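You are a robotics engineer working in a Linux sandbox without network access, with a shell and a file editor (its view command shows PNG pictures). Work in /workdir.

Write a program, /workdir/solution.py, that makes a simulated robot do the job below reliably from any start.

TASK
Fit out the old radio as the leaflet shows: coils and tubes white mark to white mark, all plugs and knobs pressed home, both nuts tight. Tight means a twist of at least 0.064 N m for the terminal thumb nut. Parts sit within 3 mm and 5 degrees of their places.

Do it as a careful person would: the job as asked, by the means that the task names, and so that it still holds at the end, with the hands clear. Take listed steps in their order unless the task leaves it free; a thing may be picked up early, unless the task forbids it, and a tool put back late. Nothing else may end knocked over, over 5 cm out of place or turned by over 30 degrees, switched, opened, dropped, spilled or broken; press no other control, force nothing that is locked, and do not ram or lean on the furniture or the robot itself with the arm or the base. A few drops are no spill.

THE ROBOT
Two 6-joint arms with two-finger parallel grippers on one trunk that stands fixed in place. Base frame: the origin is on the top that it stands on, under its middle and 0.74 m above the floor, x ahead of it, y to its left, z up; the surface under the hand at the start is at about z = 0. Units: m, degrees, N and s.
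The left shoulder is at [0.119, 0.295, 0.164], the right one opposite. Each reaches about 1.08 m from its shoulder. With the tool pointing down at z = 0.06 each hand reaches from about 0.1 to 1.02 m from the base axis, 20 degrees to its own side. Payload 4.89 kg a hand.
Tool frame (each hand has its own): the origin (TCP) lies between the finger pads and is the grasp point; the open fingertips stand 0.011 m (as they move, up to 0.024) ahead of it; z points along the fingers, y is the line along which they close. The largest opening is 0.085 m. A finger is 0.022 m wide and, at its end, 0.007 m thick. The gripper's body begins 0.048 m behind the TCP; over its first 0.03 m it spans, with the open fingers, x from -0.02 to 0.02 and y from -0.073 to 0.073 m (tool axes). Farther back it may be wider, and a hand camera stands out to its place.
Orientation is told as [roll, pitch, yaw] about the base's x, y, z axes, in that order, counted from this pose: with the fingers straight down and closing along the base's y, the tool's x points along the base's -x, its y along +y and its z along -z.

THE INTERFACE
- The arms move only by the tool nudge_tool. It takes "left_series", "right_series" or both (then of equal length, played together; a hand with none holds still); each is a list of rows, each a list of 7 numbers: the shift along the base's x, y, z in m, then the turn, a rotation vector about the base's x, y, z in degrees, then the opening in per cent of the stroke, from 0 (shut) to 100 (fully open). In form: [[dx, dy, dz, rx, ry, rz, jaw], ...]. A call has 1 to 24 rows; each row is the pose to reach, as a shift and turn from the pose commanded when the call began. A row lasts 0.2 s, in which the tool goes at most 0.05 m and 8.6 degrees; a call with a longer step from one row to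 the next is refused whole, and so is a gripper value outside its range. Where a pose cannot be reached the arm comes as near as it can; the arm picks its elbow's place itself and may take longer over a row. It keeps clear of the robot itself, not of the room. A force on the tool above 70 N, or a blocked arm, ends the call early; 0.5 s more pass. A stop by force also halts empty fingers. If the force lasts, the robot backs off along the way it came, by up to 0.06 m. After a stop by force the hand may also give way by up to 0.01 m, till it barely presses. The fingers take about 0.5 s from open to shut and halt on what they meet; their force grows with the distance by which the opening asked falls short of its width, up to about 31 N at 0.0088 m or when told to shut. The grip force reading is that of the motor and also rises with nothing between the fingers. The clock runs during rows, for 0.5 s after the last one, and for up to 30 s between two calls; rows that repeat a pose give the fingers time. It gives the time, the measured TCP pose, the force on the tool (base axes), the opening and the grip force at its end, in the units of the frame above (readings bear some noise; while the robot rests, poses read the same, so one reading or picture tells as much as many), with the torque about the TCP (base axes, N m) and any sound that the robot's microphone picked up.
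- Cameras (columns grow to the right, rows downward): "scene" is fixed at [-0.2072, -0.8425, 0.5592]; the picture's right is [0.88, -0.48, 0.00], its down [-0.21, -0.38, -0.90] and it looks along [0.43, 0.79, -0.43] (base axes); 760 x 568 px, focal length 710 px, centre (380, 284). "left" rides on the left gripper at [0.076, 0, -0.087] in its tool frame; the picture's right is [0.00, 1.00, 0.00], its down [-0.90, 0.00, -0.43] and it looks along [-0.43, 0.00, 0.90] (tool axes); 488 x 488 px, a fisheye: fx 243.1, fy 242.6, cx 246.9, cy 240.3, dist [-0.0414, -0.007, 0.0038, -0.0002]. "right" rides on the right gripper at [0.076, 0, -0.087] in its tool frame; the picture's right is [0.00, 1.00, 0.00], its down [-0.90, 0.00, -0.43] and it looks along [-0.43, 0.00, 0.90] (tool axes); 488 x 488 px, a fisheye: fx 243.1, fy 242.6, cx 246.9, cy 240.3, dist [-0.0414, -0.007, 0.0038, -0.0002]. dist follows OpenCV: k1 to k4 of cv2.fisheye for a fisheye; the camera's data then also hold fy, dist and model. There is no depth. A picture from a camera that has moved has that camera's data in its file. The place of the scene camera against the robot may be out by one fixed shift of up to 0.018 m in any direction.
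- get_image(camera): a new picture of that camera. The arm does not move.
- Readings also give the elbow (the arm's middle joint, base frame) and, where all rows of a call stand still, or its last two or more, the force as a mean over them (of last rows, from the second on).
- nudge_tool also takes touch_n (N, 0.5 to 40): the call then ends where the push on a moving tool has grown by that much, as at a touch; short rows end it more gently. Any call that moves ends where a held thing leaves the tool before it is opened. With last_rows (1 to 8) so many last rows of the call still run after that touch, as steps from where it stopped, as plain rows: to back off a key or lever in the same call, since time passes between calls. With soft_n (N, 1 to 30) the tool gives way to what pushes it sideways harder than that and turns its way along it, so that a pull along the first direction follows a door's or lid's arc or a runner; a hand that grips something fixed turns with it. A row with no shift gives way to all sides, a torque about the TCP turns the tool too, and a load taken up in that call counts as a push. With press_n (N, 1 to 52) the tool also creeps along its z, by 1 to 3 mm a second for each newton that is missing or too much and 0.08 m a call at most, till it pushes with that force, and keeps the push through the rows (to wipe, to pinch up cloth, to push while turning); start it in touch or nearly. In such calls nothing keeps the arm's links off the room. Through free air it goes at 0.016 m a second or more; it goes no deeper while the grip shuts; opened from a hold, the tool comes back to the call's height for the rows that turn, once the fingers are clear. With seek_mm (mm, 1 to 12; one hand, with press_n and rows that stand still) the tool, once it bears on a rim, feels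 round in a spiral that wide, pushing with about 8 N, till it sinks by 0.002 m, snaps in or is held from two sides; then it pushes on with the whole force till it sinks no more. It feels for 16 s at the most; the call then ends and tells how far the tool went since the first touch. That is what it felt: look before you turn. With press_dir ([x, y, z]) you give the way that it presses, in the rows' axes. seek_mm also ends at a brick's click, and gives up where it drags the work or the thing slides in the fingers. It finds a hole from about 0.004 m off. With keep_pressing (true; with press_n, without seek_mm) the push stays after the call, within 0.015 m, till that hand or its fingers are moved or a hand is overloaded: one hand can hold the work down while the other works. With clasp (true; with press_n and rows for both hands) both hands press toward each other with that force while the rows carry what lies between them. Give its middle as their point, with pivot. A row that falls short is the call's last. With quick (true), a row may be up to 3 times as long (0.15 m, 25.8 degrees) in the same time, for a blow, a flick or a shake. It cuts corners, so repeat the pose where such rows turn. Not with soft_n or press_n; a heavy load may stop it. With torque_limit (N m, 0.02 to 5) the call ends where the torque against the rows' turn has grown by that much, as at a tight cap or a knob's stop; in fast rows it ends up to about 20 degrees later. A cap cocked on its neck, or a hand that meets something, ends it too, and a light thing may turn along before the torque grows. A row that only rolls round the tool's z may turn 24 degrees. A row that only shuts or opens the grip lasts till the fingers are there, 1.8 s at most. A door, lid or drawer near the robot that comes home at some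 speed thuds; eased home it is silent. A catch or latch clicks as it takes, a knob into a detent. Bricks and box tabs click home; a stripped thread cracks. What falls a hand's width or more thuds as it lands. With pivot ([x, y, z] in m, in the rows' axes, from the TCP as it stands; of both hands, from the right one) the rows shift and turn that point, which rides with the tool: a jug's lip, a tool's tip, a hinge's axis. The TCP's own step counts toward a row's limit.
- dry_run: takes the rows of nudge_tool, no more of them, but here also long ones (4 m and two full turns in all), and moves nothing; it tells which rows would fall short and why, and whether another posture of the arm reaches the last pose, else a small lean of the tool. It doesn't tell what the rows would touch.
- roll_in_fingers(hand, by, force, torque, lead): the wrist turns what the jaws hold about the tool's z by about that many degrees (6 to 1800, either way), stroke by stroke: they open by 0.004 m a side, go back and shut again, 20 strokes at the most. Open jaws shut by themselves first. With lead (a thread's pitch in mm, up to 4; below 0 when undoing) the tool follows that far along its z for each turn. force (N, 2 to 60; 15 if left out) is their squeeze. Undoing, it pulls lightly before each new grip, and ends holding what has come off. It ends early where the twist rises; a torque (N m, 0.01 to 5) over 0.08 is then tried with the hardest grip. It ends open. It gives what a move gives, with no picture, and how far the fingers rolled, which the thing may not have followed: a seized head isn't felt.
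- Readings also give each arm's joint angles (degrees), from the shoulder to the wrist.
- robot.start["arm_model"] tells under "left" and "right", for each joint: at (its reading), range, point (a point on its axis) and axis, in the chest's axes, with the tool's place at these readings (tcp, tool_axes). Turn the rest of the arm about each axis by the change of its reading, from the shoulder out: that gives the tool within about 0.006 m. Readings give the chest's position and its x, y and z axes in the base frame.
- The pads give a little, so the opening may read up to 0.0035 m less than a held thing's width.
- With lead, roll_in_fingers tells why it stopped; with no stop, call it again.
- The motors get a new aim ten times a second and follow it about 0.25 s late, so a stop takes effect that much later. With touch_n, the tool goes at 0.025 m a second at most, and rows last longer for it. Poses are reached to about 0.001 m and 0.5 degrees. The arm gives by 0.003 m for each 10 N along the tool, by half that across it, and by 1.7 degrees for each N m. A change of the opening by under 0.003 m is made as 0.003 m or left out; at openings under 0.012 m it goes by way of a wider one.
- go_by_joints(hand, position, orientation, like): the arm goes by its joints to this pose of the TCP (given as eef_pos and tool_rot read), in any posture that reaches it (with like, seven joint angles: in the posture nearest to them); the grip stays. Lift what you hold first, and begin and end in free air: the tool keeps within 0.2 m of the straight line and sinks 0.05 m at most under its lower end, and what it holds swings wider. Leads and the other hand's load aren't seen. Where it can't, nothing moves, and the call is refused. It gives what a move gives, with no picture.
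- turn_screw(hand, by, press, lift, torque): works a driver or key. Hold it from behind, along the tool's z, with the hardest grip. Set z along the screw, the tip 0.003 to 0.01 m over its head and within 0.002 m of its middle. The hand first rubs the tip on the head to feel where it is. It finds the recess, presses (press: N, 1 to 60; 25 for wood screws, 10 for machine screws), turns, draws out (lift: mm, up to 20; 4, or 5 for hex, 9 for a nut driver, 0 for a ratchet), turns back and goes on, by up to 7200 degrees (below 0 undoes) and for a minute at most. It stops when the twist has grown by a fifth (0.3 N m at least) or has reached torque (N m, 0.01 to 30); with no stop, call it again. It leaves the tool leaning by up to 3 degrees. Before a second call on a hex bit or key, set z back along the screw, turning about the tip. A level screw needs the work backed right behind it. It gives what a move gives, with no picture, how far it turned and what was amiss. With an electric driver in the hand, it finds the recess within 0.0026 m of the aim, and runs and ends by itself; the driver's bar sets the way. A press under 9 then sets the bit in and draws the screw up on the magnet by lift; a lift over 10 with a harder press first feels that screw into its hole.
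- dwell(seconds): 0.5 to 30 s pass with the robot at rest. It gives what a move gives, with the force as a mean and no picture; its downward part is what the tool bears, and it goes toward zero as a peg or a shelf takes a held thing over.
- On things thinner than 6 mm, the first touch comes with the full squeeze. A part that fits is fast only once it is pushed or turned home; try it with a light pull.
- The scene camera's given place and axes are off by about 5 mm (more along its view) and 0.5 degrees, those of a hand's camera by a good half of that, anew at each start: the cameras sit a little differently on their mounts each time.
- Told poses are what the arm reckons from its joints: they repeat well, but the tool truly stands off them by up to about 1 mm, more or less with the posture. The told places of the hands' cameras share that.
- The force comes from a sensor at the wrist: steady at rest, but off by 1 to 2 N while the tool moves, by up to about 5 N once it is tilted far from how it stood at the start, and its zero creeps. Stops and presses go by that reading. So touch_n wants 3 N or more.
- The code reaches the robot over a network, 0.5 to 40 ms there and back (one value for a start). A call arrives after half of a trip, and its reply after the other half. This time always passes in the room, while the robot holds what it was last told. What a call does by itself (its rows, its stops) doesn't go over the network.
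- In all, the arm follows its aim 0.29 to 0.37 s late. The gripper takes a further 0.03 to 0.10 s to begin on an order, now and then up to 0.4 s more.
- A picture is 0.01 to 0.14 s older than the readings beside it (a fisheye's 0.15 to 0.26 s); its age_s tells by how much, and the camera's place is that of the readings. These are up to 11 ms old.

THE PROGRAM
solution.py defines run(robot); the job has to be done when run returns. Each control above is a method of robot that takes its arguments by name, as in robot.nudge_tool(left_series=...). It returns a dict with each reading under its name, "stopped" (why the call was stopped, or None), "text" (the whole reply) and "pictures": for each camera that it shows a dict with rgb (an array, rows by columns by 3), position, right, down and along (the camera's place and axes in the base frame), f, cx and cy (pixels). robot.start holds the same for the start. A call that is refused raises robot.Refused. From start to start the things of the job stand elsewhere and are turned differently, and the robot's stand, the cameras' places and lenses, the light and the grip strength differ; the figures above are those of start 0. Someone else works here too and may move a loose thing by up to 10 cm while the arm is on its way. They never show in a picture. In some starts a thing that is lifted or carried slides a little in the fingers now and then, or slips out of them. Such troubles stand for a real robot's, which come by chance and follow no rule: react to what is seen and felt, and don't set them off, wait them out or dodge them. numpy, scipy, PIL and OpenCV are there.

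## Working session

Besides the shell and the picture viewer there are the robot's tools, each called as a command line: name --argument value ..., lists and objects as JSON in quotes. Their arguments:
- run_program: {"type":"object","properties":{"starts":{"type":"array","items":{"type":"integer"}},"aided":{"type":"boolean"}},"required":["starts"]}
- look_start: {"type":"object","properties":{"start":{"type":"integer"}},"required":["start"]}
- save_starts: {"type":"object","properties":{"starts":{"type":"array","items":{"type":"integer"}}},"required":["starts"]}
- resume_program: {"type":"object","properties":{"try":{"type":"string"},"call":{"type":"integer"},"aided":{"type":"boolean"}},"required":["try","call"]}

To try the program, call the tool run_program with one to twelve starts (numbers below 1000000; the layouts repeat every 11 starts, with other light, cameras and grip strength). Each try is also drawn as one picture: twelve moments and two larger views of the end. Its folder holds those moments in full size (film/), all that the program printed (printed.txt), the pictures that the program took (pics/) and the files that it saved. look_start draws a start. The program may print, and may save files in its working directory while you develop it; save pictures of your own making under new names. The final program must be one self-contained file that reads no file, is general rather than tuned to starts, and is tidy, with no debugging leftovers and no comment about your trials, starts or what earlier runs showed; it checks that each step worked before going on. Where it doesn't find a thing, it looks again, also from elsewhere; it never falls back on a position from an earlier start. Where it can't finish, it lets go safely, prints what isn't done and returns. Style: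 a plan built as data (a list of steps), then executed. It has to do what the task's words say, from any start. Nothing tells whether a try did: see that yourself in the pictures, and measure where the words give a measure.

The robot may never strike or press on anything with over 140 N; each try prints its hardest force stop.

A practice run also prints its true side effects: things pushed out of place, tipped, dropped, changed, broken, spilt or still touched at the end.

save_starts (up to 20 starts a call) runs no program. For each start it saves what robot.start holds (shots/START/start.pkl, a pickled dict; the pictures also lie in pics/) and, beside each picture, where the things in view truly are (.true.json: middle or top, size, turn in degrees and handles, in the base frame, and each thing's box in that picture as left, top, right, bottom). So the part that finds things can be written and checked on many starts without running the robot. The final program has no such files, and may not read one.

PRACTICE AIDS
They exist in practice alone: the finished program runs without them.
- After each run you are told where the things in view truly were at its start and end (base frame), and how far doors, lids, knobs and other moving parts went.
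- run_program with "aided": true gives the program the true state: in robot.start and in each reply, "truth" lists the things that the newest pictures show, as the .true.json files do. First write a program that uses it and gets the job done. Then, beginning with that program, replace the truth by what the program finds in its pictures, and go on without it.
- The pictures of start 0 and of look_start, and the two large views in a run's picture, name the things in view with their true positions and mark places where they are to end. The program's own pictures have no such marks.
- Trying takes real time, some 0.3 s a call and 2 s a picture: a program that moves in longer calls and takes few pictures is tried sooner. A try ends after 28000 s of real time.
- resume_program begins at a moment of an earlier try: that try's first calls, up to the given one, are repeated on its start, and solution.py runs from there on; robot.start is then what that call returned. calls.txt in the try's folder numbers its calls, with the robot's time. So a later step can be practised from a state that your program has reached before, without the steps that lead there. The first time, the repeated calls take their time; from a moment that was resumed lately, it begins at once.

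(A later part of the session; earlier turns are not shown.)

View /workdir/pics/m1.png

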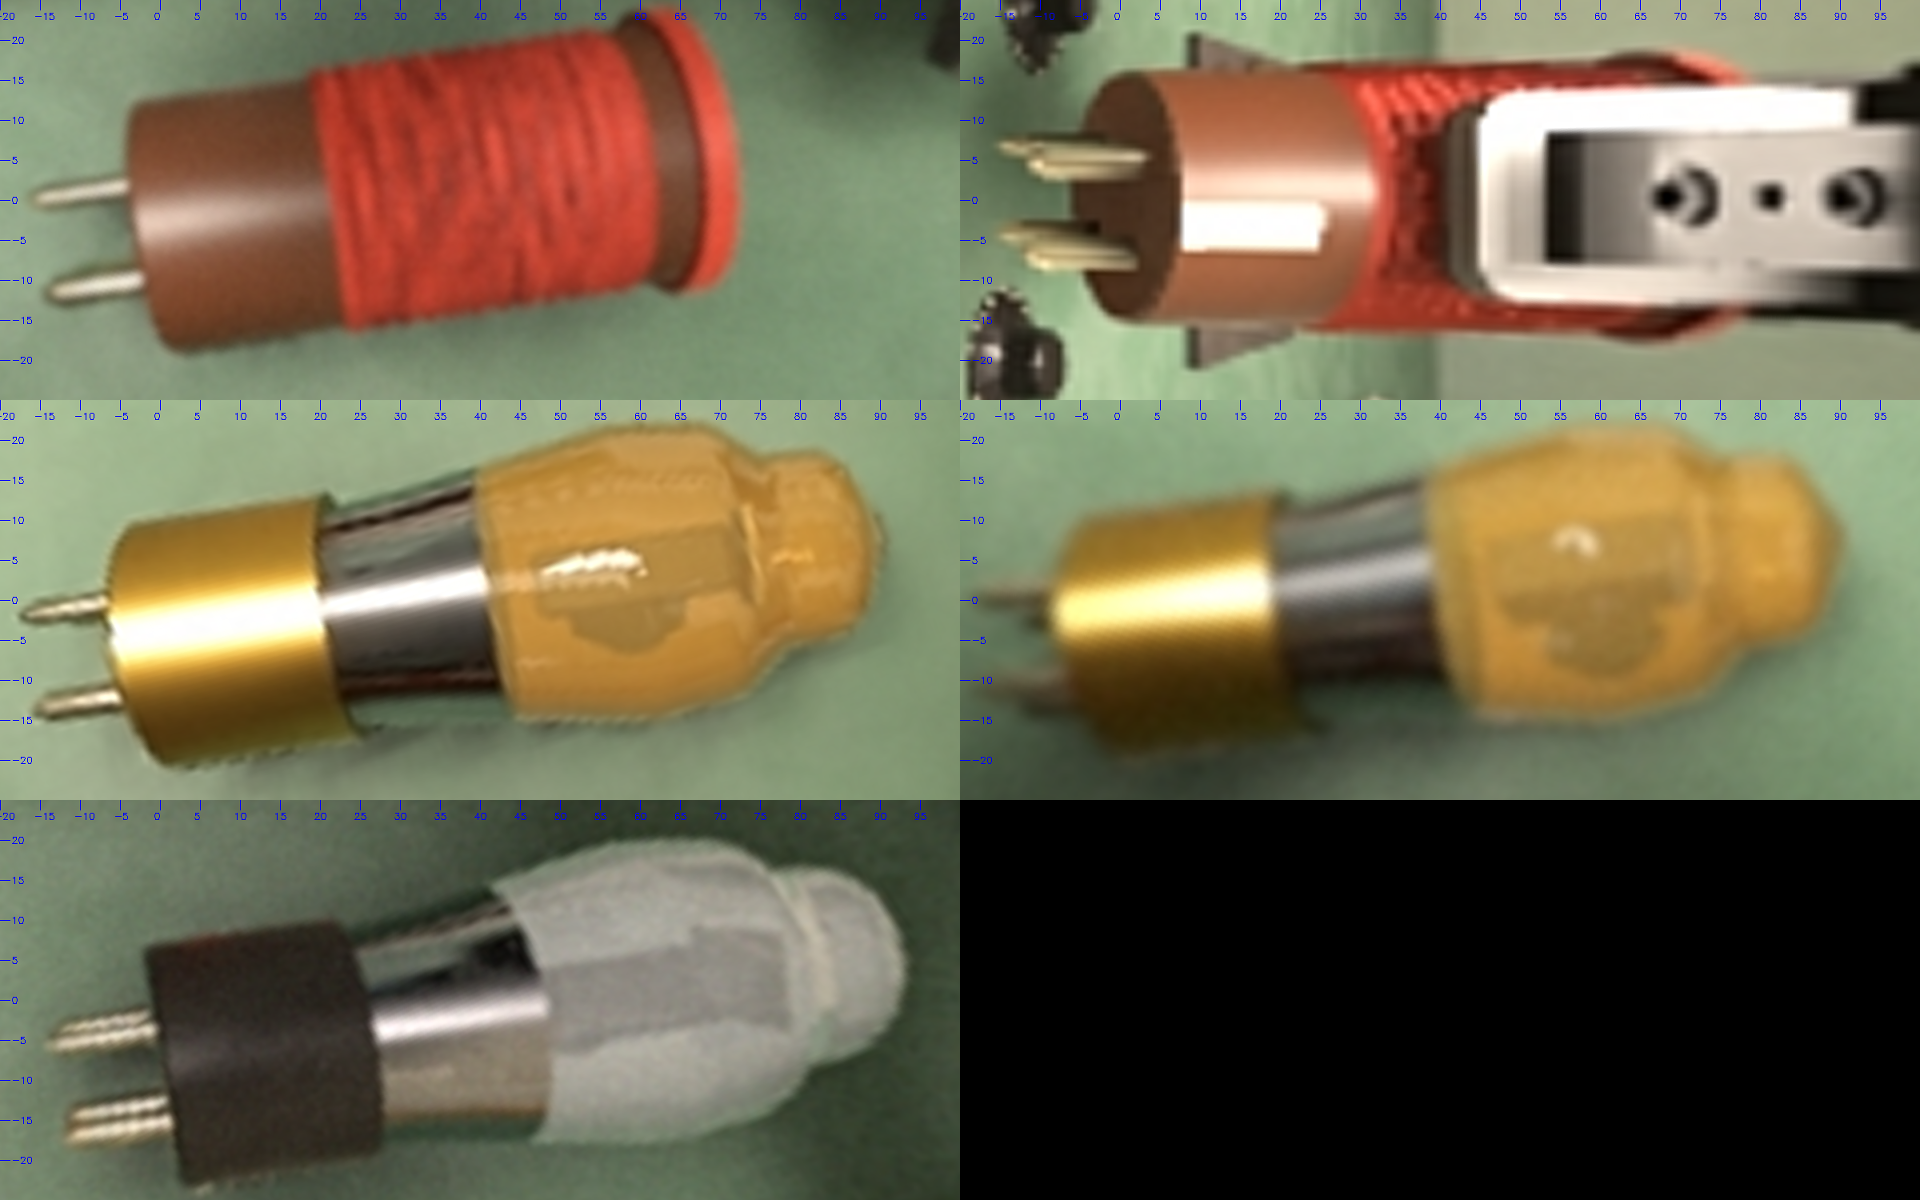

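View /workdir/pics/m2.png

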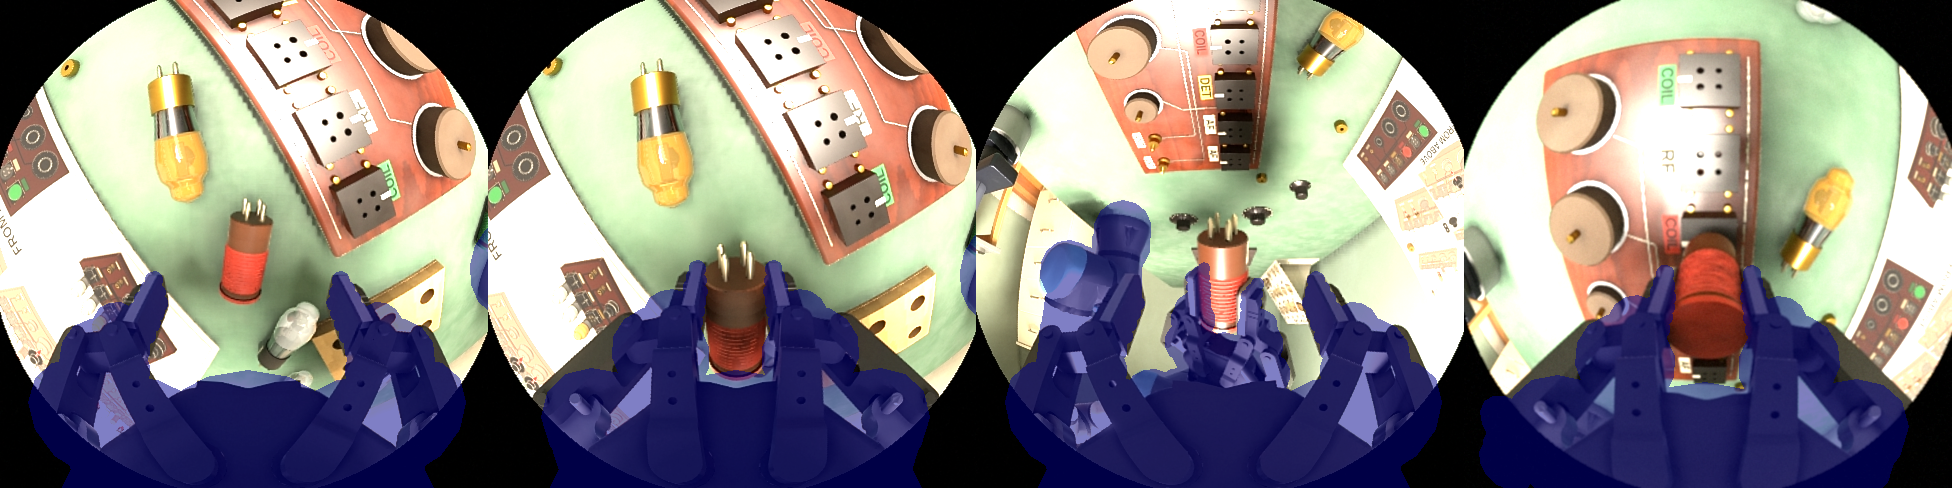

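```bash
cd /workdir && ls -la . dev runs && cat mk.sh && cat dev/a_core.py
```

```text
.:
total 60
drwxr-xr-x  7 agent agent  4096 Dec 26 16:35 .
drwxr-xr-x 22 root  root   4096 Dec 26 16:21 ..
drwxr-xr-x  2 agent agent  4096 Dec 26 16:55 dev
-rwxr-xr-x  1 agent agent   418 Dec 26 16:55 mk.sh
drwxr-xr-x  2 agent agent  4096 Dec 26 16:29 pics
drwxr-xr-x  7 agent agent  4096 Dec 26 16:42 runs
drwxr-xr-x 13 agent agent  4096 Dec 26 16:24 shots
-rw-r--r--  1 agent agent 25381 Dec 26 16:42 solution.py
drwxr-xr-x  3 agent agent  4096 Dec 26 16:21 start0

dev:
total 84
drwxr-xr-x 2 agent agent  4096 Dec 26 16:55 .
drwxr-xr-x 7 agent agent  4096 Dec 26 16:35 ..
-rw-r--r-- 1 agent agent  1440 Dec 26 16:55 G6.pkl
-rw-r--r-- 1 agent agent  8570 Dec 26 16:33 a_core.py
-rw-r--r-- 1 agent agent 12003 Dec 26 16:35 b_motion.py
-rw-r--r-- 1 agent agent  5484 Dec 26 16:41 ba.py
-rw-r--r-- 1 agent agent  1899 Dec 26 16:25 base0.py
-rw-r--r-- 1 agent agent  8215 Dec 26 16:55 c1_vision.py
-rw-r--r-- 1 agent agent  1760 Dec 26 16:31 camlib.py
-rw-r--r-- 1 agent agent  1819 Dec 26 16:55 dv.py
-rw-r--r-- 1 agent agent  1311 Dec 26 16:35 e1.py
-rw-r--r-- 1 agent agent  3127 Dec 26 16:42 e2.py
-rw-r--r-- 1 agent agent   838 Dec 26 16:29 mont.py
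-rw-r--r-- 1 agent agent  1681 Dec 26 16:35 x_util.py

runs:
total 28
drwxr-xr-x 7 agent agent 4096 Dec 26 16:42 .
drwxr-xr-x 7 agent agent 4096 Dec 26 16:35 ..
drwxr-xr-x 3 agent agent 4096 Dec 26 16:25 002_start1
drwxr-xr-x 4 agent agent 4096 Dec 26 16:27 003_start0
drwxr-xr-x 4 agent agent 4096 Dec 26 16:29 004_start0
drwxr-xr-x 4 agent agent 4096 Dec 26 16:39 005_start6
drwxr-xr-x 4 agent agent 4096 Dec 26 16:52 006_start6
#!/bin/bash
# usage: mk.sh [experiment.py]
cd /workdir
python3 - "$@" <<'PY'
import glob,os,sys
fs=sorted(glob.glob('dev/[a-d]_*.py')+glob.glob('dev/[a-d][0-9]_*.py'),key=lambda f:os.path.basename(f).replace('_','0'))
if len(sys.argv)>1: fs+=['dev/x_util.py']+['dev/'+a for a in sys.argv[1:]]
open('solution.py','w').write(''.join(open(f).read() for f in fs))
PY
python3 -m py_compile solution.py && wc -l solution.py
import itertools
from dataclasses import dataclass, field

import cv2
import numpy as np
from scipy import ndimage
from scipy.spatial.transform import Rotation

# ---------------------------------------------------------------------------------------------
# Geometry helpers (metres and degrees; a pose is a 4 x 4 matrix)
# ---------------------------------------------------------------------------------------------

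X, Y, Z = np.eye(3)
DOWN = np.diag([-1.0, 1.0, -1.0])
HANDS = ("left", "right")


class Trouble(Exception):
    """A step did not work as planned."""


def other(hand):
    return "left" if hand == "right" else "right"


def norm(v):
    return np.linalg.norm(v, axis=-1)


def unit(v):
    v = np.asarray(v, float)
    return v / np.maximum(norm(v), 1e-12)[..., None]


def wrap(angle):
    return (angle + 180.0) % 360.0 - 180.0


def heading(v):
    return float(np.degrees(np.arctan2(v[1], v[0])))


def angle_between(a, b):
    return float(np.degrees(np.arccos(np.clip(unit(a) @ unit(b), -1, 1))))


def turn(vector):
    return Rotation.from_rotvec(vector, degrees=True).as_matrix()


def turn_vector(matrix):
    return Rotation.from_matrix(matrix).as_rotvec(degrees=True)


def pose(position=(0, 0, 0), axes=None):
    result = np.eye(4)
    result[:3, 3] = position
    if axes is not None:
        result[:3, :3] = axes
    return result


def frame(position, z, x):
    """The pose whose z axis is z and whose x axis lies nearest to x."""
    z = unit(z)
    y = unit(np.cross(z, x))
    return pose(position, np.column_stack([np.cross(y, z), y, z]))


def inverse(t):
    return pose(-t[:3, :3].T @ t[:3, 3], t[:3, :3].T)


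def apply(t, points):
    return np.asarray(points, float) @ t[:3, :3].T + t[:3, 3]


def shifted(t, shift):
    return pose(t[:3, 3] + shift, t[:3, :3])


def spun(t, angle):
    """The pose turned about its own z axis."""
    return t @ pose(axes=turn(Z * angle))


def pointing_down(position, yaw=0.0):
    return pose(position, turn(Z * yaw) @ DOWN)


def blend(a, b, share):
    swing = turn_vector(b[:3, :3] @ a[:3, :3].T)
    return pose(a[:3, 3] + (b[:3, 3] - a[:3, 3]) * share, turn(swing * share) @ a[:3, :3])


def apart(a, b):
    """Distance and angle between two poses."""
    return norm(b[:3, 3] - a[:3, 3]), norm(turn_vector(b[:3, :3] @ a[:3, :3].T))


# ---------------------------------------------------------------------------------------------
# The arms: kinematics and a hull of balls
# ---------------------------------------------------------------------------------------------

STROKE = 0.085
CAMERA_MOUNT = frame((0.076, 0, -0.087), (-0.4286, 0, 0.9035), Y)


def finger_reach(gap):
    """How far the fingertips stand ahead of the TCP at an opening."""
    return np.interp(gap, [0.0, 0.02, 0.04, 0.06, 0.085], [0.024, 0.0238, 0.0222, 0.0187, 0.011])


def hand_balls(gap):
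    """Balls (x, y, z, radius) in the tool frame that cover the gripper and its camera."""
    tip, half = finger_reach(gap), gap / 2
    balls = [(0, 0, z, 0.040) for z in (-0.105, -0.135)]
    balls += [(0, 0, -0.072, 0.026), (0.081, 0, -0.098, 0.023), (0.05, 0, -0.11, 0.018)]
    for side in (-1, 1):
        balls += [(x, side * (half + 0.004), tip - back, 0.0042)
                  for x in (-0.0075, 0, 0.0075) for back in (0.004, 0.012, 0.02, 0.028)]
        balls += [(x, side * (half + 0.011), tip - 0.038, 0.011) for x in (-0.005, 0.005)]
        balls += [(0, side * (half + 0.013), tip - 0.055, 0.018),
                  (0, side * (0.032 + 0.5 * half), -0.07, 0.021),
                  (0, side * 0.03, -0.075, 0.024)]
    return np.array(balls)


class Arm:
    """A six-joint arm; the left one is the mirror image of the right one."""

    UPPER, FORE, OFFSET, WRIST, TOOL = 0.425, 0.392, 0.134, 0.1, 0.242

    def __init__(self, name, start):
        model = start["arm_model"][name]
        self.mirror = np.array([1.0, 1.0 if name == "right" else -1.0, 1.0])
        self.shoulder = (np.array(model["point"][0]) + start["chest position"]) * self.mirror
        self.limits = np.delete(np.array(model["range"]), 2, axis=0) + [1.0, -1.0]

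    def links(self, joints):
        """For rows of joint angles: points along the arm, its sideways axis and the tool's pose."""
        q = np.radians(np.atleast_2d(joints))[:, :, None]
        out = np.cos(q[:, 0]) * X + np.sin(q[:, 0]) * Y
        side = np.cross(Z, out)

        def leaning(angle):
            return np.sin(angle) * out + np.cos(angle) * Z

        pitch = q[:, 1] + q[:, 2] - q[:, 3]
        elbow = self.shoulder + self.UPPER * leaning(q[:, 1])
        wrist = elbow + self.FORE * leaning(q[:, 1] + q[:, 2])
        link = leaning(pitch + np.pi / 2)
        centre = wrist + self.OFFSET * side + self.WRIST * link
        z = np.cos(q[:, 4]) * side - np.sin(q[:, 4]) * leaning(pitch)
        x = -link * np.cos(q[:, 5]) - np.cross(z, link) * np.sin(q[:, 5])
        x, z = x * self.mirror, z * self.mirror
        tool = np.tile(np.eye(4), (len(q), 1, 1))
        tool[:, :3] = np.stack([x, np.cross(z, x), z, centre * self.mirror + self.TOOL * z], -1)
        points = [np.broadcast_to(self.shoulder, elbow.shape), elbow, wrist, centre]
        return [p * self.mirror for p in points], side * self.mirror, tool

    def tool(self, joints):
        return self.links(joints)[2][0]

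    def solve(self, tool):
        """The elbow-up joint angles that reach a pose, or None."""
        x, z, tcp = (tool[:3, i] * self.mirror for i in (0, 2, 3))
        centre = tcp - self.TOOL * z - self.shoulder
        radius = np.hypot(*centre[:2])
        if radius < self.OFFSET + 0.02:
            return None
        pan = np.arctan2(centre[1], centre[0]) - np.arcsin(self.OFFSET / radius)
        out, side = np.array([[np.cos(pan), np.sin(pan), 0], [-np.sin(pan), np.cos(pan), 0]])
        pitch = np.arctan2(-z @ out, -z[2])
        link = np.cos(pitch) * out - np.sin(pitch) * Z
        wrist = centre - self.WRIST * link
        ahead, up = wrist @ out, wrist[2]
        bend = (ahead ** 2 + up ** 2 - self.UPPER ** 2 - self.FORE ** 2) / (2 * self.UPPER * self.FORE)
        if abs(bend) > 0.97 or abs(z @ side) > 0.96:
            return None
        bend = np.arccos(bend)
        lift = np.arctan2(ahead, up) - np.arctan2(self.FORE * np.sin(bend),
                                                  self.UPPER + self.FORE * np.cos(bend))
        roll = np.arctan2(-x @ np.cross(z, link), -x @ link)
        joints = np.degrees([pan, lift, bend, lift + bend - pitch, np.arccos(z @ side), roll])
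        inside = np.all(joints >= self.limits[:, 0]) and np.all(joints <= self.limits[:, 1])
        return joints if inside else None

    def balls(self, joints, gap, load=None):
        """Hulls of the shoulder with the upper arm, of the forearm with the wrist, and of the hand."""
        (shoulder, elbow, wrist, centre), side, tool = self.links(joints)

        def rod(a, b, radius, count):
            share = np.linspace(0, 1, count)[None, :, None]
            points = a[:, None] * (1 - share) + b[:, None] * share
            return np.concatenate([points, np.full_like(points[..., :1], radius)], -1)

        bend = wrist + self.OFFSET * side
        along = tool[:, :3, 2]
        near = [rod(shoulder - 0.15 * Z, shoulder - 0.11 * Z, 0.076, 2),
                rod(shoulder - 0.07 * Z, shoulder + 0.02 * Z, 0.063, 4),
                rod(shoulder + 0.04 * side, shoulder + 0.158 * side, 0.063, 5),
                rod(shoulder + 0.138 * side, elbow + 0.138 * side, 0.053, 13),
                rod(elbow + 0.02 * side, elbow + 0.158 * side, 0.062, 5)]
        far = [rod(elbow + 0.007 * side, wrist + 0.007 * side, 0.042, 14),
               rod(wrist - 0.013 * side, bend, 0.044, 6),
               rod(bend - 0.2 * (centre - bend), centre, 0.044, 5),
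               rod(centre - 0.02 * along, centre + 0.09 * along, 0.044, 5)]
        local = hand_balls(gap) if load is None else np.vstack([hand_balls(gap), load])
        hand = np.empty((len(tool), len(local), 4))
        hand[..., :3] = local[:, :3] @ tool[:, :3, :3].transpose(0, 2, 1) + tool[:, None, :3, 3]
        hand[..., 3] = local[:, 3]
        return np.concatenate(near, 1), np.concatenate(far, 1), hand


def ball_gap(a, b):
    """The least gap between two sets of balls, for each row of the first."""
    squares = (a[..., :3] ** 2).sum(-1)[..., None] + (b[..., :3] ** 2).sum(-1)[..., None, :]
    squares -= 2 * a[..., :3] @ np.swapaxes(b[..., :3], -1, -2)
    return (np.sqrt(np.maximum(squares, 0)) - a[..., 3:] - b[..., None, :, 3]).min((-1, -2))
```

```bash
cd /workdir && cat dev/b_motion.py && cat dev/c1_vision.py
```

```text
# ---------------------------------------------------------------------------------------------
# The room as obstacles
# ---------------------------------------------------------------------------------------------

@dataclass
class Solid:
    """A box, or with round=True a cylinder about z, given by its middle and half sizes."""
    place: np.ndarray
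    half: tuple
    round: bool = False

    def distance(self, points):
        local = (points - self.place[:3, 3]) @ self.place[:3, :3]
        if self.round:
            over = np.stack([norm(local[..., :2]) - self.half[0], abs(local[..., 2]) - self.half[2]], -1)
        else:
            over = abs(local) - self.half
        return norm(np.maximum(over, 0)) + np.minimum(over.max(-1), 0)


def solid_gap(solids, balls):
    gap = np.full(len(balls), np.inf)
    for solid in solids:
        gap = np.minimum(gap, (solid.distance(balls[..., :3]) - balls[..., 3]).min(-1))
    return gap


TRUNK = [Solid(pose((0, 0, 0.05)), (0.05, 0.05, 0.05), True),
         Solid(pose((-0.01, 0, 0.1)), (0.095, 0.035, 0.035)),
         Solid(frame((-0.125, 0, 0.61), (-0.25, 0, 0.97), X), (0.025, 0.025, 0.53), True)]


class Room:
    """What the arms have to keep clear of: walls and named groups of solids."""

    def __init__(self):
        self.left_wall, self.back_wall = 0.66, 0.76
        self.solids = {}

    def gap(self, balls, without=()):
        walls = np.minimum(self.left_wall - balls[..., 1], self.back_wall - balls[..., 0])
        solids = [s for name, group in self.solids.items() if name not in without for s in group]
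        return np.minimum((walls - balls[..., 3]).min(-1), solid_gap(solids + TRUNK, balls))


# ---------------------------------------------------------------------------------------------
# Moving
# ---------------------------------------------------------------------------------------------

ROW_SHIFT, ROW_TURN, CALL_ROWS = 0.042, 7.5, 22
PARKING = [np.array([pan, lift, bend, lift + bend, 90.0, 0.0])
           for pan in (-10, 15, 40, 65, 90) for lift, bend in ((0, 90), (0, 60), (-20, 100), (10, 40))]


class Body:
    """The two arms: what they read, where they may go, and the calls that move them."""

    def __init__(self, robot, room):
        self.robot, self.room, self.state = robot, room, robot.start
        self.arms = {hand: Arm(hand, robot.start) for hand in HANDS}
        self.aim = {hand: self.tool(hand) for hand in HANDS}
        self.jaw = {hand: self.gap(hand) for hand in HANDS}
        self.load = dict.fromkeys(HANDS)

    def tool(self, hand):
        axes = Rotation.from_euler("xyz", self.state[hand + "_tool_rot"], degrees=True).as_matrix()
        return pose(self.state[hand + "_eef_pos"], axes @ DOWN)

    def joints(self, hand):
        return np.delete(self.state[hand + "_joint angles"], 2)

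    def gap(self, hand):
        return self.state[hand + "_finger_gap"]

    def force(self, hand):
        return np.array(self.state[hand + "_force"])

    def hull(self, hand, joints=None, gap=None):
        joints = self.joints(hand) if joints is None else joints
        return self.arms[hand].balls(joints, self.gap(hand) if gap is None else gap, self.load[hand])

    def clearance(self, hand, joints, gap=None, without=()):
        """For rows of joint angles: how far the arm keeps from the room and from itself."""
        near, far, tool = self.hull(hand, joints, gap)
        outer = np.concatenate([far, tool], 1)
        arm = np.minimum(self.room.gap(np.concatenate([near[:, 6:], far], 1)),
                         (far[..., 2] - far[..., 3]).min(-1))
        own = ball_gap(outer[:, 10:], near[:, :-7])
        return np.minimum(np.minimum(arm, own) - 0.008, self.room.gap(tool, without))

    def spacing(self, hand, joints, others=None, gap=None):
        """For rows of joint angles: how far the arm keeps from the other one."""
        return ball_gap(np.concatenate(self.hull(hand, joints, gap), 1),
                        np.concatenate(self.hull(other(hand), others), 1))

    def stump_spacing(self, hand, joints, gap=None):
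        """The same for that part of the other arm which cannot be moved away."""
        return ball_gap(np.concatenate(self.hull(hand, joints, gap), 1), self.hull(other(hand))[0][:, :6])

    def room_to_move(self, hand, joints):
        tool = self.hull(hand, joints)[2]
        above = (tool[..., 2] - tool[..., 3]).min(-1)
        return np.minimum(np.minimum(self.clearance(hand, joints), above), self.spacing(hand, joints) - 0.01)

    def track(self, hand, poses):
        """Joint angles along straight lines through the poses, or None where the arm cannot follow."""
        dense = list(poses[:1])
        for a, b in zip(poses, poses[1:]):
            shift, angle = apart(a, b)
            count = int(max(shift / 0.012, angle / 6)) + 1
            dense += [blend(a, b, (i + 1) / count) for i in range(count)]
        joints = [self.arms[hand].solve(p) for p in dense]
        if any(q is None for q in joints) or abs(np.diff(joints, axis=0)).max(initial=0) > 40:
            return None
        return np.array(joints)

    def call(self, name, **arguments):
        try:
            self.state = getattr(self.robot, name)(**arguments)
        except self.robot.Refused as reason:
            raise Trouble(f"{name} was refused: {reason}") from reason
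        return self.state["stopped"]

    def follow(self, hand, poses, **options):
        """Play poses as rows; returns why the motion was stopped, if it was."""
        for first in range(0, len(poses), CALL_ROWS):
            base, rows = self.aim[hand], []
            for target in poses[first:first + CALL_ROWS]:
                swing = turn_vector(target[:3, :3] @ base[:3, :3].T)
                opening = np.clip(100 * self.jaw[hand] / STROKE, 0, 100)
                rows.append([float(v) for v in (*(target[:3, 3] - base[:3, 3]), *swing, opening)])
            stopped = self.call("nudge_tool", **{hand + "_series": rows}, **options)
            self.aim[hand] = self.tool(hand) if stopped or "press_n" in options else target
            if stopped:
                return stopped
        return None

    def slide(self, hand, target, speed=0.1, **options):
        """A straight move; returns why it was stopped, if it was."""
        start = self.aim[hand]
        shift, angle = apart(start, target)
        count = int(max(shift / min(0.2 * speed, ROW_SHIFT), angle / ROW_TURN)) + 1
        return self.follow(hand, [blend(start, target, (i + 1) / count) for i in range(count)], **options)

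    def glide(self, hand, target, speed=0.1):
        """A straight move that is expected to meet nothing."""
        stopped = self.slide(hand, target, speed)
        if stopped:
            raise Trouble(f"the {hand} hand was {stopped}")

    def rest(self, hand, rows=2, **options):
        return self.follow(hand, [self.aim[hand]] * rows, **options)

    def grip(self, hand, gap):
        self.jaw[hand] = gap
        self.rest(hand, 4)

    def route(self, hand, goal):
        """Joint angles to pass through on a free way to the goal, or None."""
        arm, start = self.arms[hand], self.joints(hand)
        nodes = [start, goal]
        for end in (start, goal):
            tool = arm.tool(end)
            for back, rise in ((0.04, 0), (0, 0.05), (0, 0.12), (0.1, 0.05), (0, 0.22)):
                nodes.append(arm.solve(shifted(tool, rise * Z - back * tool[:3, 2])))
        for pan, (lift, bend) in itertools.product((-20, 5, 30, 55, 80), ((-15, 115), (10, 95), (0, 70))):
            nodes += [np.array([pan, lift, bend, lift + bend, 90, end[5]]) for end in (start, goal)]
        nodes = np.array([q for q in nodes if q is not None])
        slack = self.room_to_move(hand, nodes)
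        need = np.minimum(0.02, slack - 0.002)
        keep = (slack > 0.02) | (np.arange(len(nodes)) < 2) | (slack > slack[:2].min() + 0.005)
        nodes, need = nodes[keep], need[keep]
        cost = norm((nodes[:, None] - nodes[None]) * [1, 1, 0.8, 0.4, 0.4, 0.2]) + 8
        checked = set()
        while True:
            total, before = np.full(len(nodes), np.inf), np.zeros(len(nodes), int)
            total[0] = 0
            for _ in range(5):
                ways = total[:, None] + cost
                better = ways.min(0) < total
                total[better], before[better] = ways.min(0)[better], ways.argmin(0)[better]
            if np.isinf(total[1]):
                return None
            way = [1]
            while way[0] != 0:
                way.insert(0, before[way[0]])
            legs = [leg for leg in zip(way, way[1:]) if leg not in checked]
            if not legs:
                return nodes[way]
            i, j = legs[0]
            checked.add((i, j))
            count = int(norm((nodes[j] - nodes[i]) * [1, 1, 1, 0.5, 0.5, 0.2]) / 1.5) + 3
            steps = np.linspace(nodes[i], nodes[j], count)
            tcp = arm.links(steps)[2][:, :3, 3]
            allowed = np.minimum(need[i] + 0.2 * norm(tcp - tcp[0]), need[j] + 0.2 * norm(tcp - tcp[-1]))
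            if np.any(self.room_to_move(hand, steps) < np.minimum(allowed, 0.02)):
                cost[i, j] = np.inf

    def drive(self, hand, way):
        """Go through joint angles, starting and ending gently."""
        dense = np.vstack([np.linspace(a, b, 80) for a, b in zip(way, way[1:])])
        tools = self.arms[hand].links(dense)[2]
        spin = Rotation.from_matrix(tools[1:, :3, :3] @ tools[:-1, :3, :3].transpose(0, 2, 1)).magnitude()
        effort = np.max([norm(np.diff(tools[:, :3, 3], axis=0)) / ROW_SHIFT, np.degrees(spin) / ROW_TURN,
                         abs(np.diff(dense, axis=0)).max(1) / 9], 0)
        effort = np.concatenate([[0], np.cumsum(effort)])
        count = int(effort[-1]) + 2
        pace = np.array([0.5] + [1.0] * (count - 1) + [0.5])
        marks = np.cumsum(pace) / pace.sum() * effort[-1]
        joints = np.column_stack([np.interp(marks, effort, column) for column in dense.T])
        stopped = self.follow(hand, list(self.arms[hand].links(joints)[2]))
        if stopped:
            raise Trouble(f"the {hand} arm was {stopped}")
        if apart(self.tool(hand), self.aim[hand])[0] > 0.01:
            self.aim[hand] = self.tool(hand)
            raise Trouble(f"the {hand} arm fell short of its aim")

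    def make_way(self, hand, joints, gap=None):
        """Park the other arm so that this one has room at the given rows of joint angles."""
        idle = other(hand)
        present = self.spacing(hand, joints, gap=gap).min()
        wanted = min(0.05, self.stump_spacing(hand, joints, gap).min() - 0.003)
        if present >= wanted:
            return True
        now = self.joints(idle)
        spots = [np.append(spot[:5], now[5]) for spot in PARKING]
        spots = [(min(self.spacing(hand, joints, spot, gap).min(), wanted), spot) for spot in spots
                 if self.room_to_move(idle, spot)[0] > 0.015]
        for space, spot in sorted(spots, key=lambda s: norm(s[1] - now) - 5000 * s[0]):
            way = self.route(idle, spot) if space > max(present, 0.005) else None
            if way is not None:
                self.drive(idle, way)
                return True
        return present > 0.005

    def travel(self, hand, target, then=None):
        """A planned move through free air; `then` holds joint angles that are to be free as well."""
        goal = self.arms[hand].solve(target)
        if goal is None:
            raise Trouble(f"the {hand} hand cannot reach {target[:3, 3].round(3)}")
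        needed = np.atleast_2d(goal) if then is None else np.vstack([goal, then])
        way = self.route(hand, goal) if self.make_way(hand, needed) else None
        if way is None and self.make_way(hand, np.vstack([np.linspace(self.joints(hand), goal, 15), needed])):
            way = self.route(hand, goal)
        if way is None:
            raise Trouble(f"the {hand} arm finds no free way to {target[:3, 3].round(3)}")
        self.drive(hand, way)


# ---------------------------------------------------------------------------------------------
# Pictures, and fitting a thing's edges to them
# ---------------------------------------------------------------------------------------------

class View:
    """A hand camera's picture, with where both hands were and what the robot hides in it."""

    def __init__(self, picture, hand, tools, balls, mounts):
        self.hand, self.tools, self.mounts = hand, tools, mounts
        self.rgb = np.asarray(picture["rgb"], np.float32)
        self.tone = cv2.GaussianBlur(np.sqrt(self.rgb + 5), (0, 0), 0.7)
        self.focal = np.array([picture["f"], picture["fy"]])
        self.middle = np.array([picture["cx"], picture["cy"]])
        self.lens = np.append(np.array(picture["dist"])[::-1], 1.0)
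        self.depth = np.full(self.rgb.shape[:2], 9.0, np.float32)
        centres = apply(inverse(self.place()), balls[:, :3])
        ring = circle((0, 0, 0), 1, 14)[0]
        for i in np.argsort(-norm(centres)):
            distance, radius = norm(centres[i]), balls[i, 3]
            if distance > 1.3 * radius and centres[i, 2] > 0.2 * distance:
                rim = apply(frame(centres[i], centres[i], X), ring * 1.05 * radius - Z * radius ** 2 / distance)
                cv2.fillConvexPoly(self.depth, np.round(self.pixels(rim)).astype(np.int32), float(distance))

    def place(self, carrier=None):
        """The camera's pose in the base frame, or in the tool frame of the hand named as carrier."""
        place = self.tools[self.hand] @ self.mounts[self.hand]
        return place if carrier is None else inverse(self.tools[carrier]) @ place

    def pixels(self, local):
        off_axis = np.maximum(norm(local[..., :2]), 1e-9)
        angle = np.arctan2(off_axis, local[..., 2])
        scale = angle * np.polyval(self.lens, angle ** 2) / off_axis
        return local[..., :2] * scale[..., None] * self.focal + self.middle

    def sample(self, image, pixels):
        flat = pixels.reshape(-1, 2).astype(np.float32)
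        padded = np.resize(flat, (len(flat) // 512 + 1, 512, 2))
        values = cv2.remap(image, padded, None, cv2.INTER_LINEAR)
        return values.reshape(-1, *image.shape[2:])[:len(flat)].reshape(*pixels.shape[:-1], *image.shape[2:])

    def sees(self, local):
        """Which points (camera frame) lie in the picture and not behind the robot."""
        pixels = self.pixels(local)
        column, row = np.clip(np.round(pixels).astype(int), 0, len(self.depth) - 1).T
        inside = norm(pixels - self.middle) < 0.47 * len(self.depth)
        return inside & (self.depth[row, column].T > norm(local))


def circle(middle, radius, count):
    """Points on a level circle, and its direction at each."""
    angles = (np.arange(count) + 0.5) * 2 * np.pi / count
    out = np.stack([np.cos(angles), np.sin(angles), 0 * angles], -1)
    return np.add(middle, radius * out), np.cross(Z, out)


def stretch(a, b, count):
    """Points on a straight line, and its direction at each."""
    return np.linspace(a, b, count + 2)[1:-1], np.tile(unit(np.subtract(b, a)), (count, 1))


def oblong(middle, half_x, half_y, count_x, count_y):
    corners = np.add(middle, np.array([(-1, -1, 0), (1, -1, 0), (1, 1, 0), (-1, 1, 0)]) * (half_x, half_y, 0))
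    return [stretch(corners[i], corners[(i + 1) % 4], count_y if i % 2 else count_x) for i in range(4)]


def edge_rows(lines, contrast=0):
    """Rows of point, direction and contrast (+1: brighter on the left of the direction, -1: darker)."""
    return np.vstack([np.column_stack([p, d, np.full(len(p), contrast)]) for p, d in lines])


def sight_lines(points, eye):
    """Samples along the way from each point toward the eye."""
    steps = np.array([1.5, 3, 5, 8, 11, 15, 20, 26, 33, 41, 50, 60, 72, 86, 102]) / 1000
    return points[:, None] + unit(eye - points)[:, None] * steps[:, None]


def unblocked(points, eye, solids):
    """Which points the solids leave in sight."""
    lines, free = sight_lines(points, eye), np.ones(len(points), bool)
    for solid in solids:
        near = np.flatnonzero(free & (norm(points - solid.place[:3, 3]) < 0.11 + norm(solid.half)))
        free[near] = solid.distance(lines[near]).min(-1) > -0.0004
    return free


def find_edges(view, local, directions, contrast, reach):
    """Search across each expected edge: its normal, how far off the edge lies (pixels), its weight."""
    pixels = view.pixels(local)
    along = unit(view.pixels(local + 1e-4 * directions) - pixels)
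    normal = np.stack([-along[:, 1], along[:, 0]], -1)
    steps = np.arange(-reach - 1.5, reach + 1.51, 0.5)
    across = pixels[:, None] + steps[:, None] * normal[:, None]
    profile = np.mean([view.sample(view.tone, across + k * along[:, None]) for k in (-0.8, 0, 0.8)], 0)
    change, steps = profile[:, :-3] - profile[:, 3:], steps[:-3] + 0.75
    strength = np.where(contrast[:, None] == 0, norm(change),
                        np.maximum(change.sum(-1) * contrast[:, None], 0) / 1.7)
    middle = strength[:, 1:-1]
    peaks = (middle >= strength[:, :-2]) & (middle > strength[:, 2:])
    merit = peaks * np.minimum(middle, 2.5) * np.exp(-0.6 * (steps[1:-1] / reach) ** 2)
    best, rows = merit.argmax(1) + 1, np.arange(len(pixels))
    before, peak, after = (strength[rows, best + k] for k in (-1, 0, 1))
    offset = steps[best] + 0.25 * (before - after) / np.minimum(before - 2 * peak + after, -1e-6)
    return normal, offset, np.clip((peak - 0.35) / 0.9, 0, 1) * (merit.max(1) > 0)


def nudged(place, change):
    return place @ pose(change[:3], turn(change[3:6]))


def fit(shape, place, views, sigma, reaches=(5, 3, 2, 1.5), carrier=None, blockers=(), camera_sigma=None):
    """Move a shape from `place` till its edges lie on those in the views.

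    `sigma` is how far it may be off along and about its own axes. With `camera_sigma`, the first
    view's camera may be off as well. Returns the pose, the share of its edges that were found there,
    and the change to that camera.
    """
    spread = np.concatenate([sigma, np.full(6, 1e-9) if camera_sigma is None else camera_sigma]) + 1e-9
    probe = np.tile([1e-5] * 3 + [1e-2] * 3, 2)
    change, support = np.zeros(12), 0.0

    def relative(view, values):
        camera = view.place(carrier)
        if view.hand == views[0].hand:
            camera = nudged(camera, values[6:])
        return inverse(camera) @ nudged(place, values)

    for reach in reaches:
        slopes, offsets, weights = [], [], []
        for view in views:
            now = relative(view, change)
            eye = inverse(now)[:3, 3]
            edges = shape.edges(eye)
            edges = edges[view.sees(apply(now, edges[:, :3]))]
            if blockers:
                there = nudged(place, change)
                edges = edges[unblocked(apply(there, edges[:, :3]), apply(there, eye), blockers)]
            if len(edges) == 0:
                continue
            local = apply(now, edges[:, :3])
            normal, offset, weight = find_edges(view, local, edges[:, 3:6] @ now[:3, :3].T, edges[:, 6], reach)
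            pixels, slope = view.pixels(local), np.zeros((len(edges), 12))
            for i in np.flatnonzero(spread > 1e-8):
                moved = view.pixels(apply(relative(view, change + probe * np.eye(12)[i]), edges[:, :3]))
                slope[:, i] = ((moved - pixels) * normal).sum(-1) / probe[i] * spread[i]
            slopes.append(slope)
            offsets.append(offset)
            weights.append(weight)
        if sum(map(len, offsets)) < 12:
            return place, 0.0, np.zeros(6)
        slope, offset, weight = np.vstack(slopes), np.concatenate(offsets), np.concatenate(weights)
        step = np.zeros(12)
        for width in (1.0, 0.7, 0.5, 0.4, 0.4, 0.4):
            trust = weight / (1 + ((offset - slope @ step) / (width * reach)) ** 2) ** 2 / reach
            step = np.linalg.solve(slope.T @ (slope * trust[:, None]) + np.eye(12),
                                   slope.T @ (trust * offset) - change / spread)
        change += step * spread
        support = float(np.mean(weight * np.exp(-0.5 * ((offset - slope @ step) / 0.8) ** 2)))
    return nudged(place, change), support, change[6:]
```

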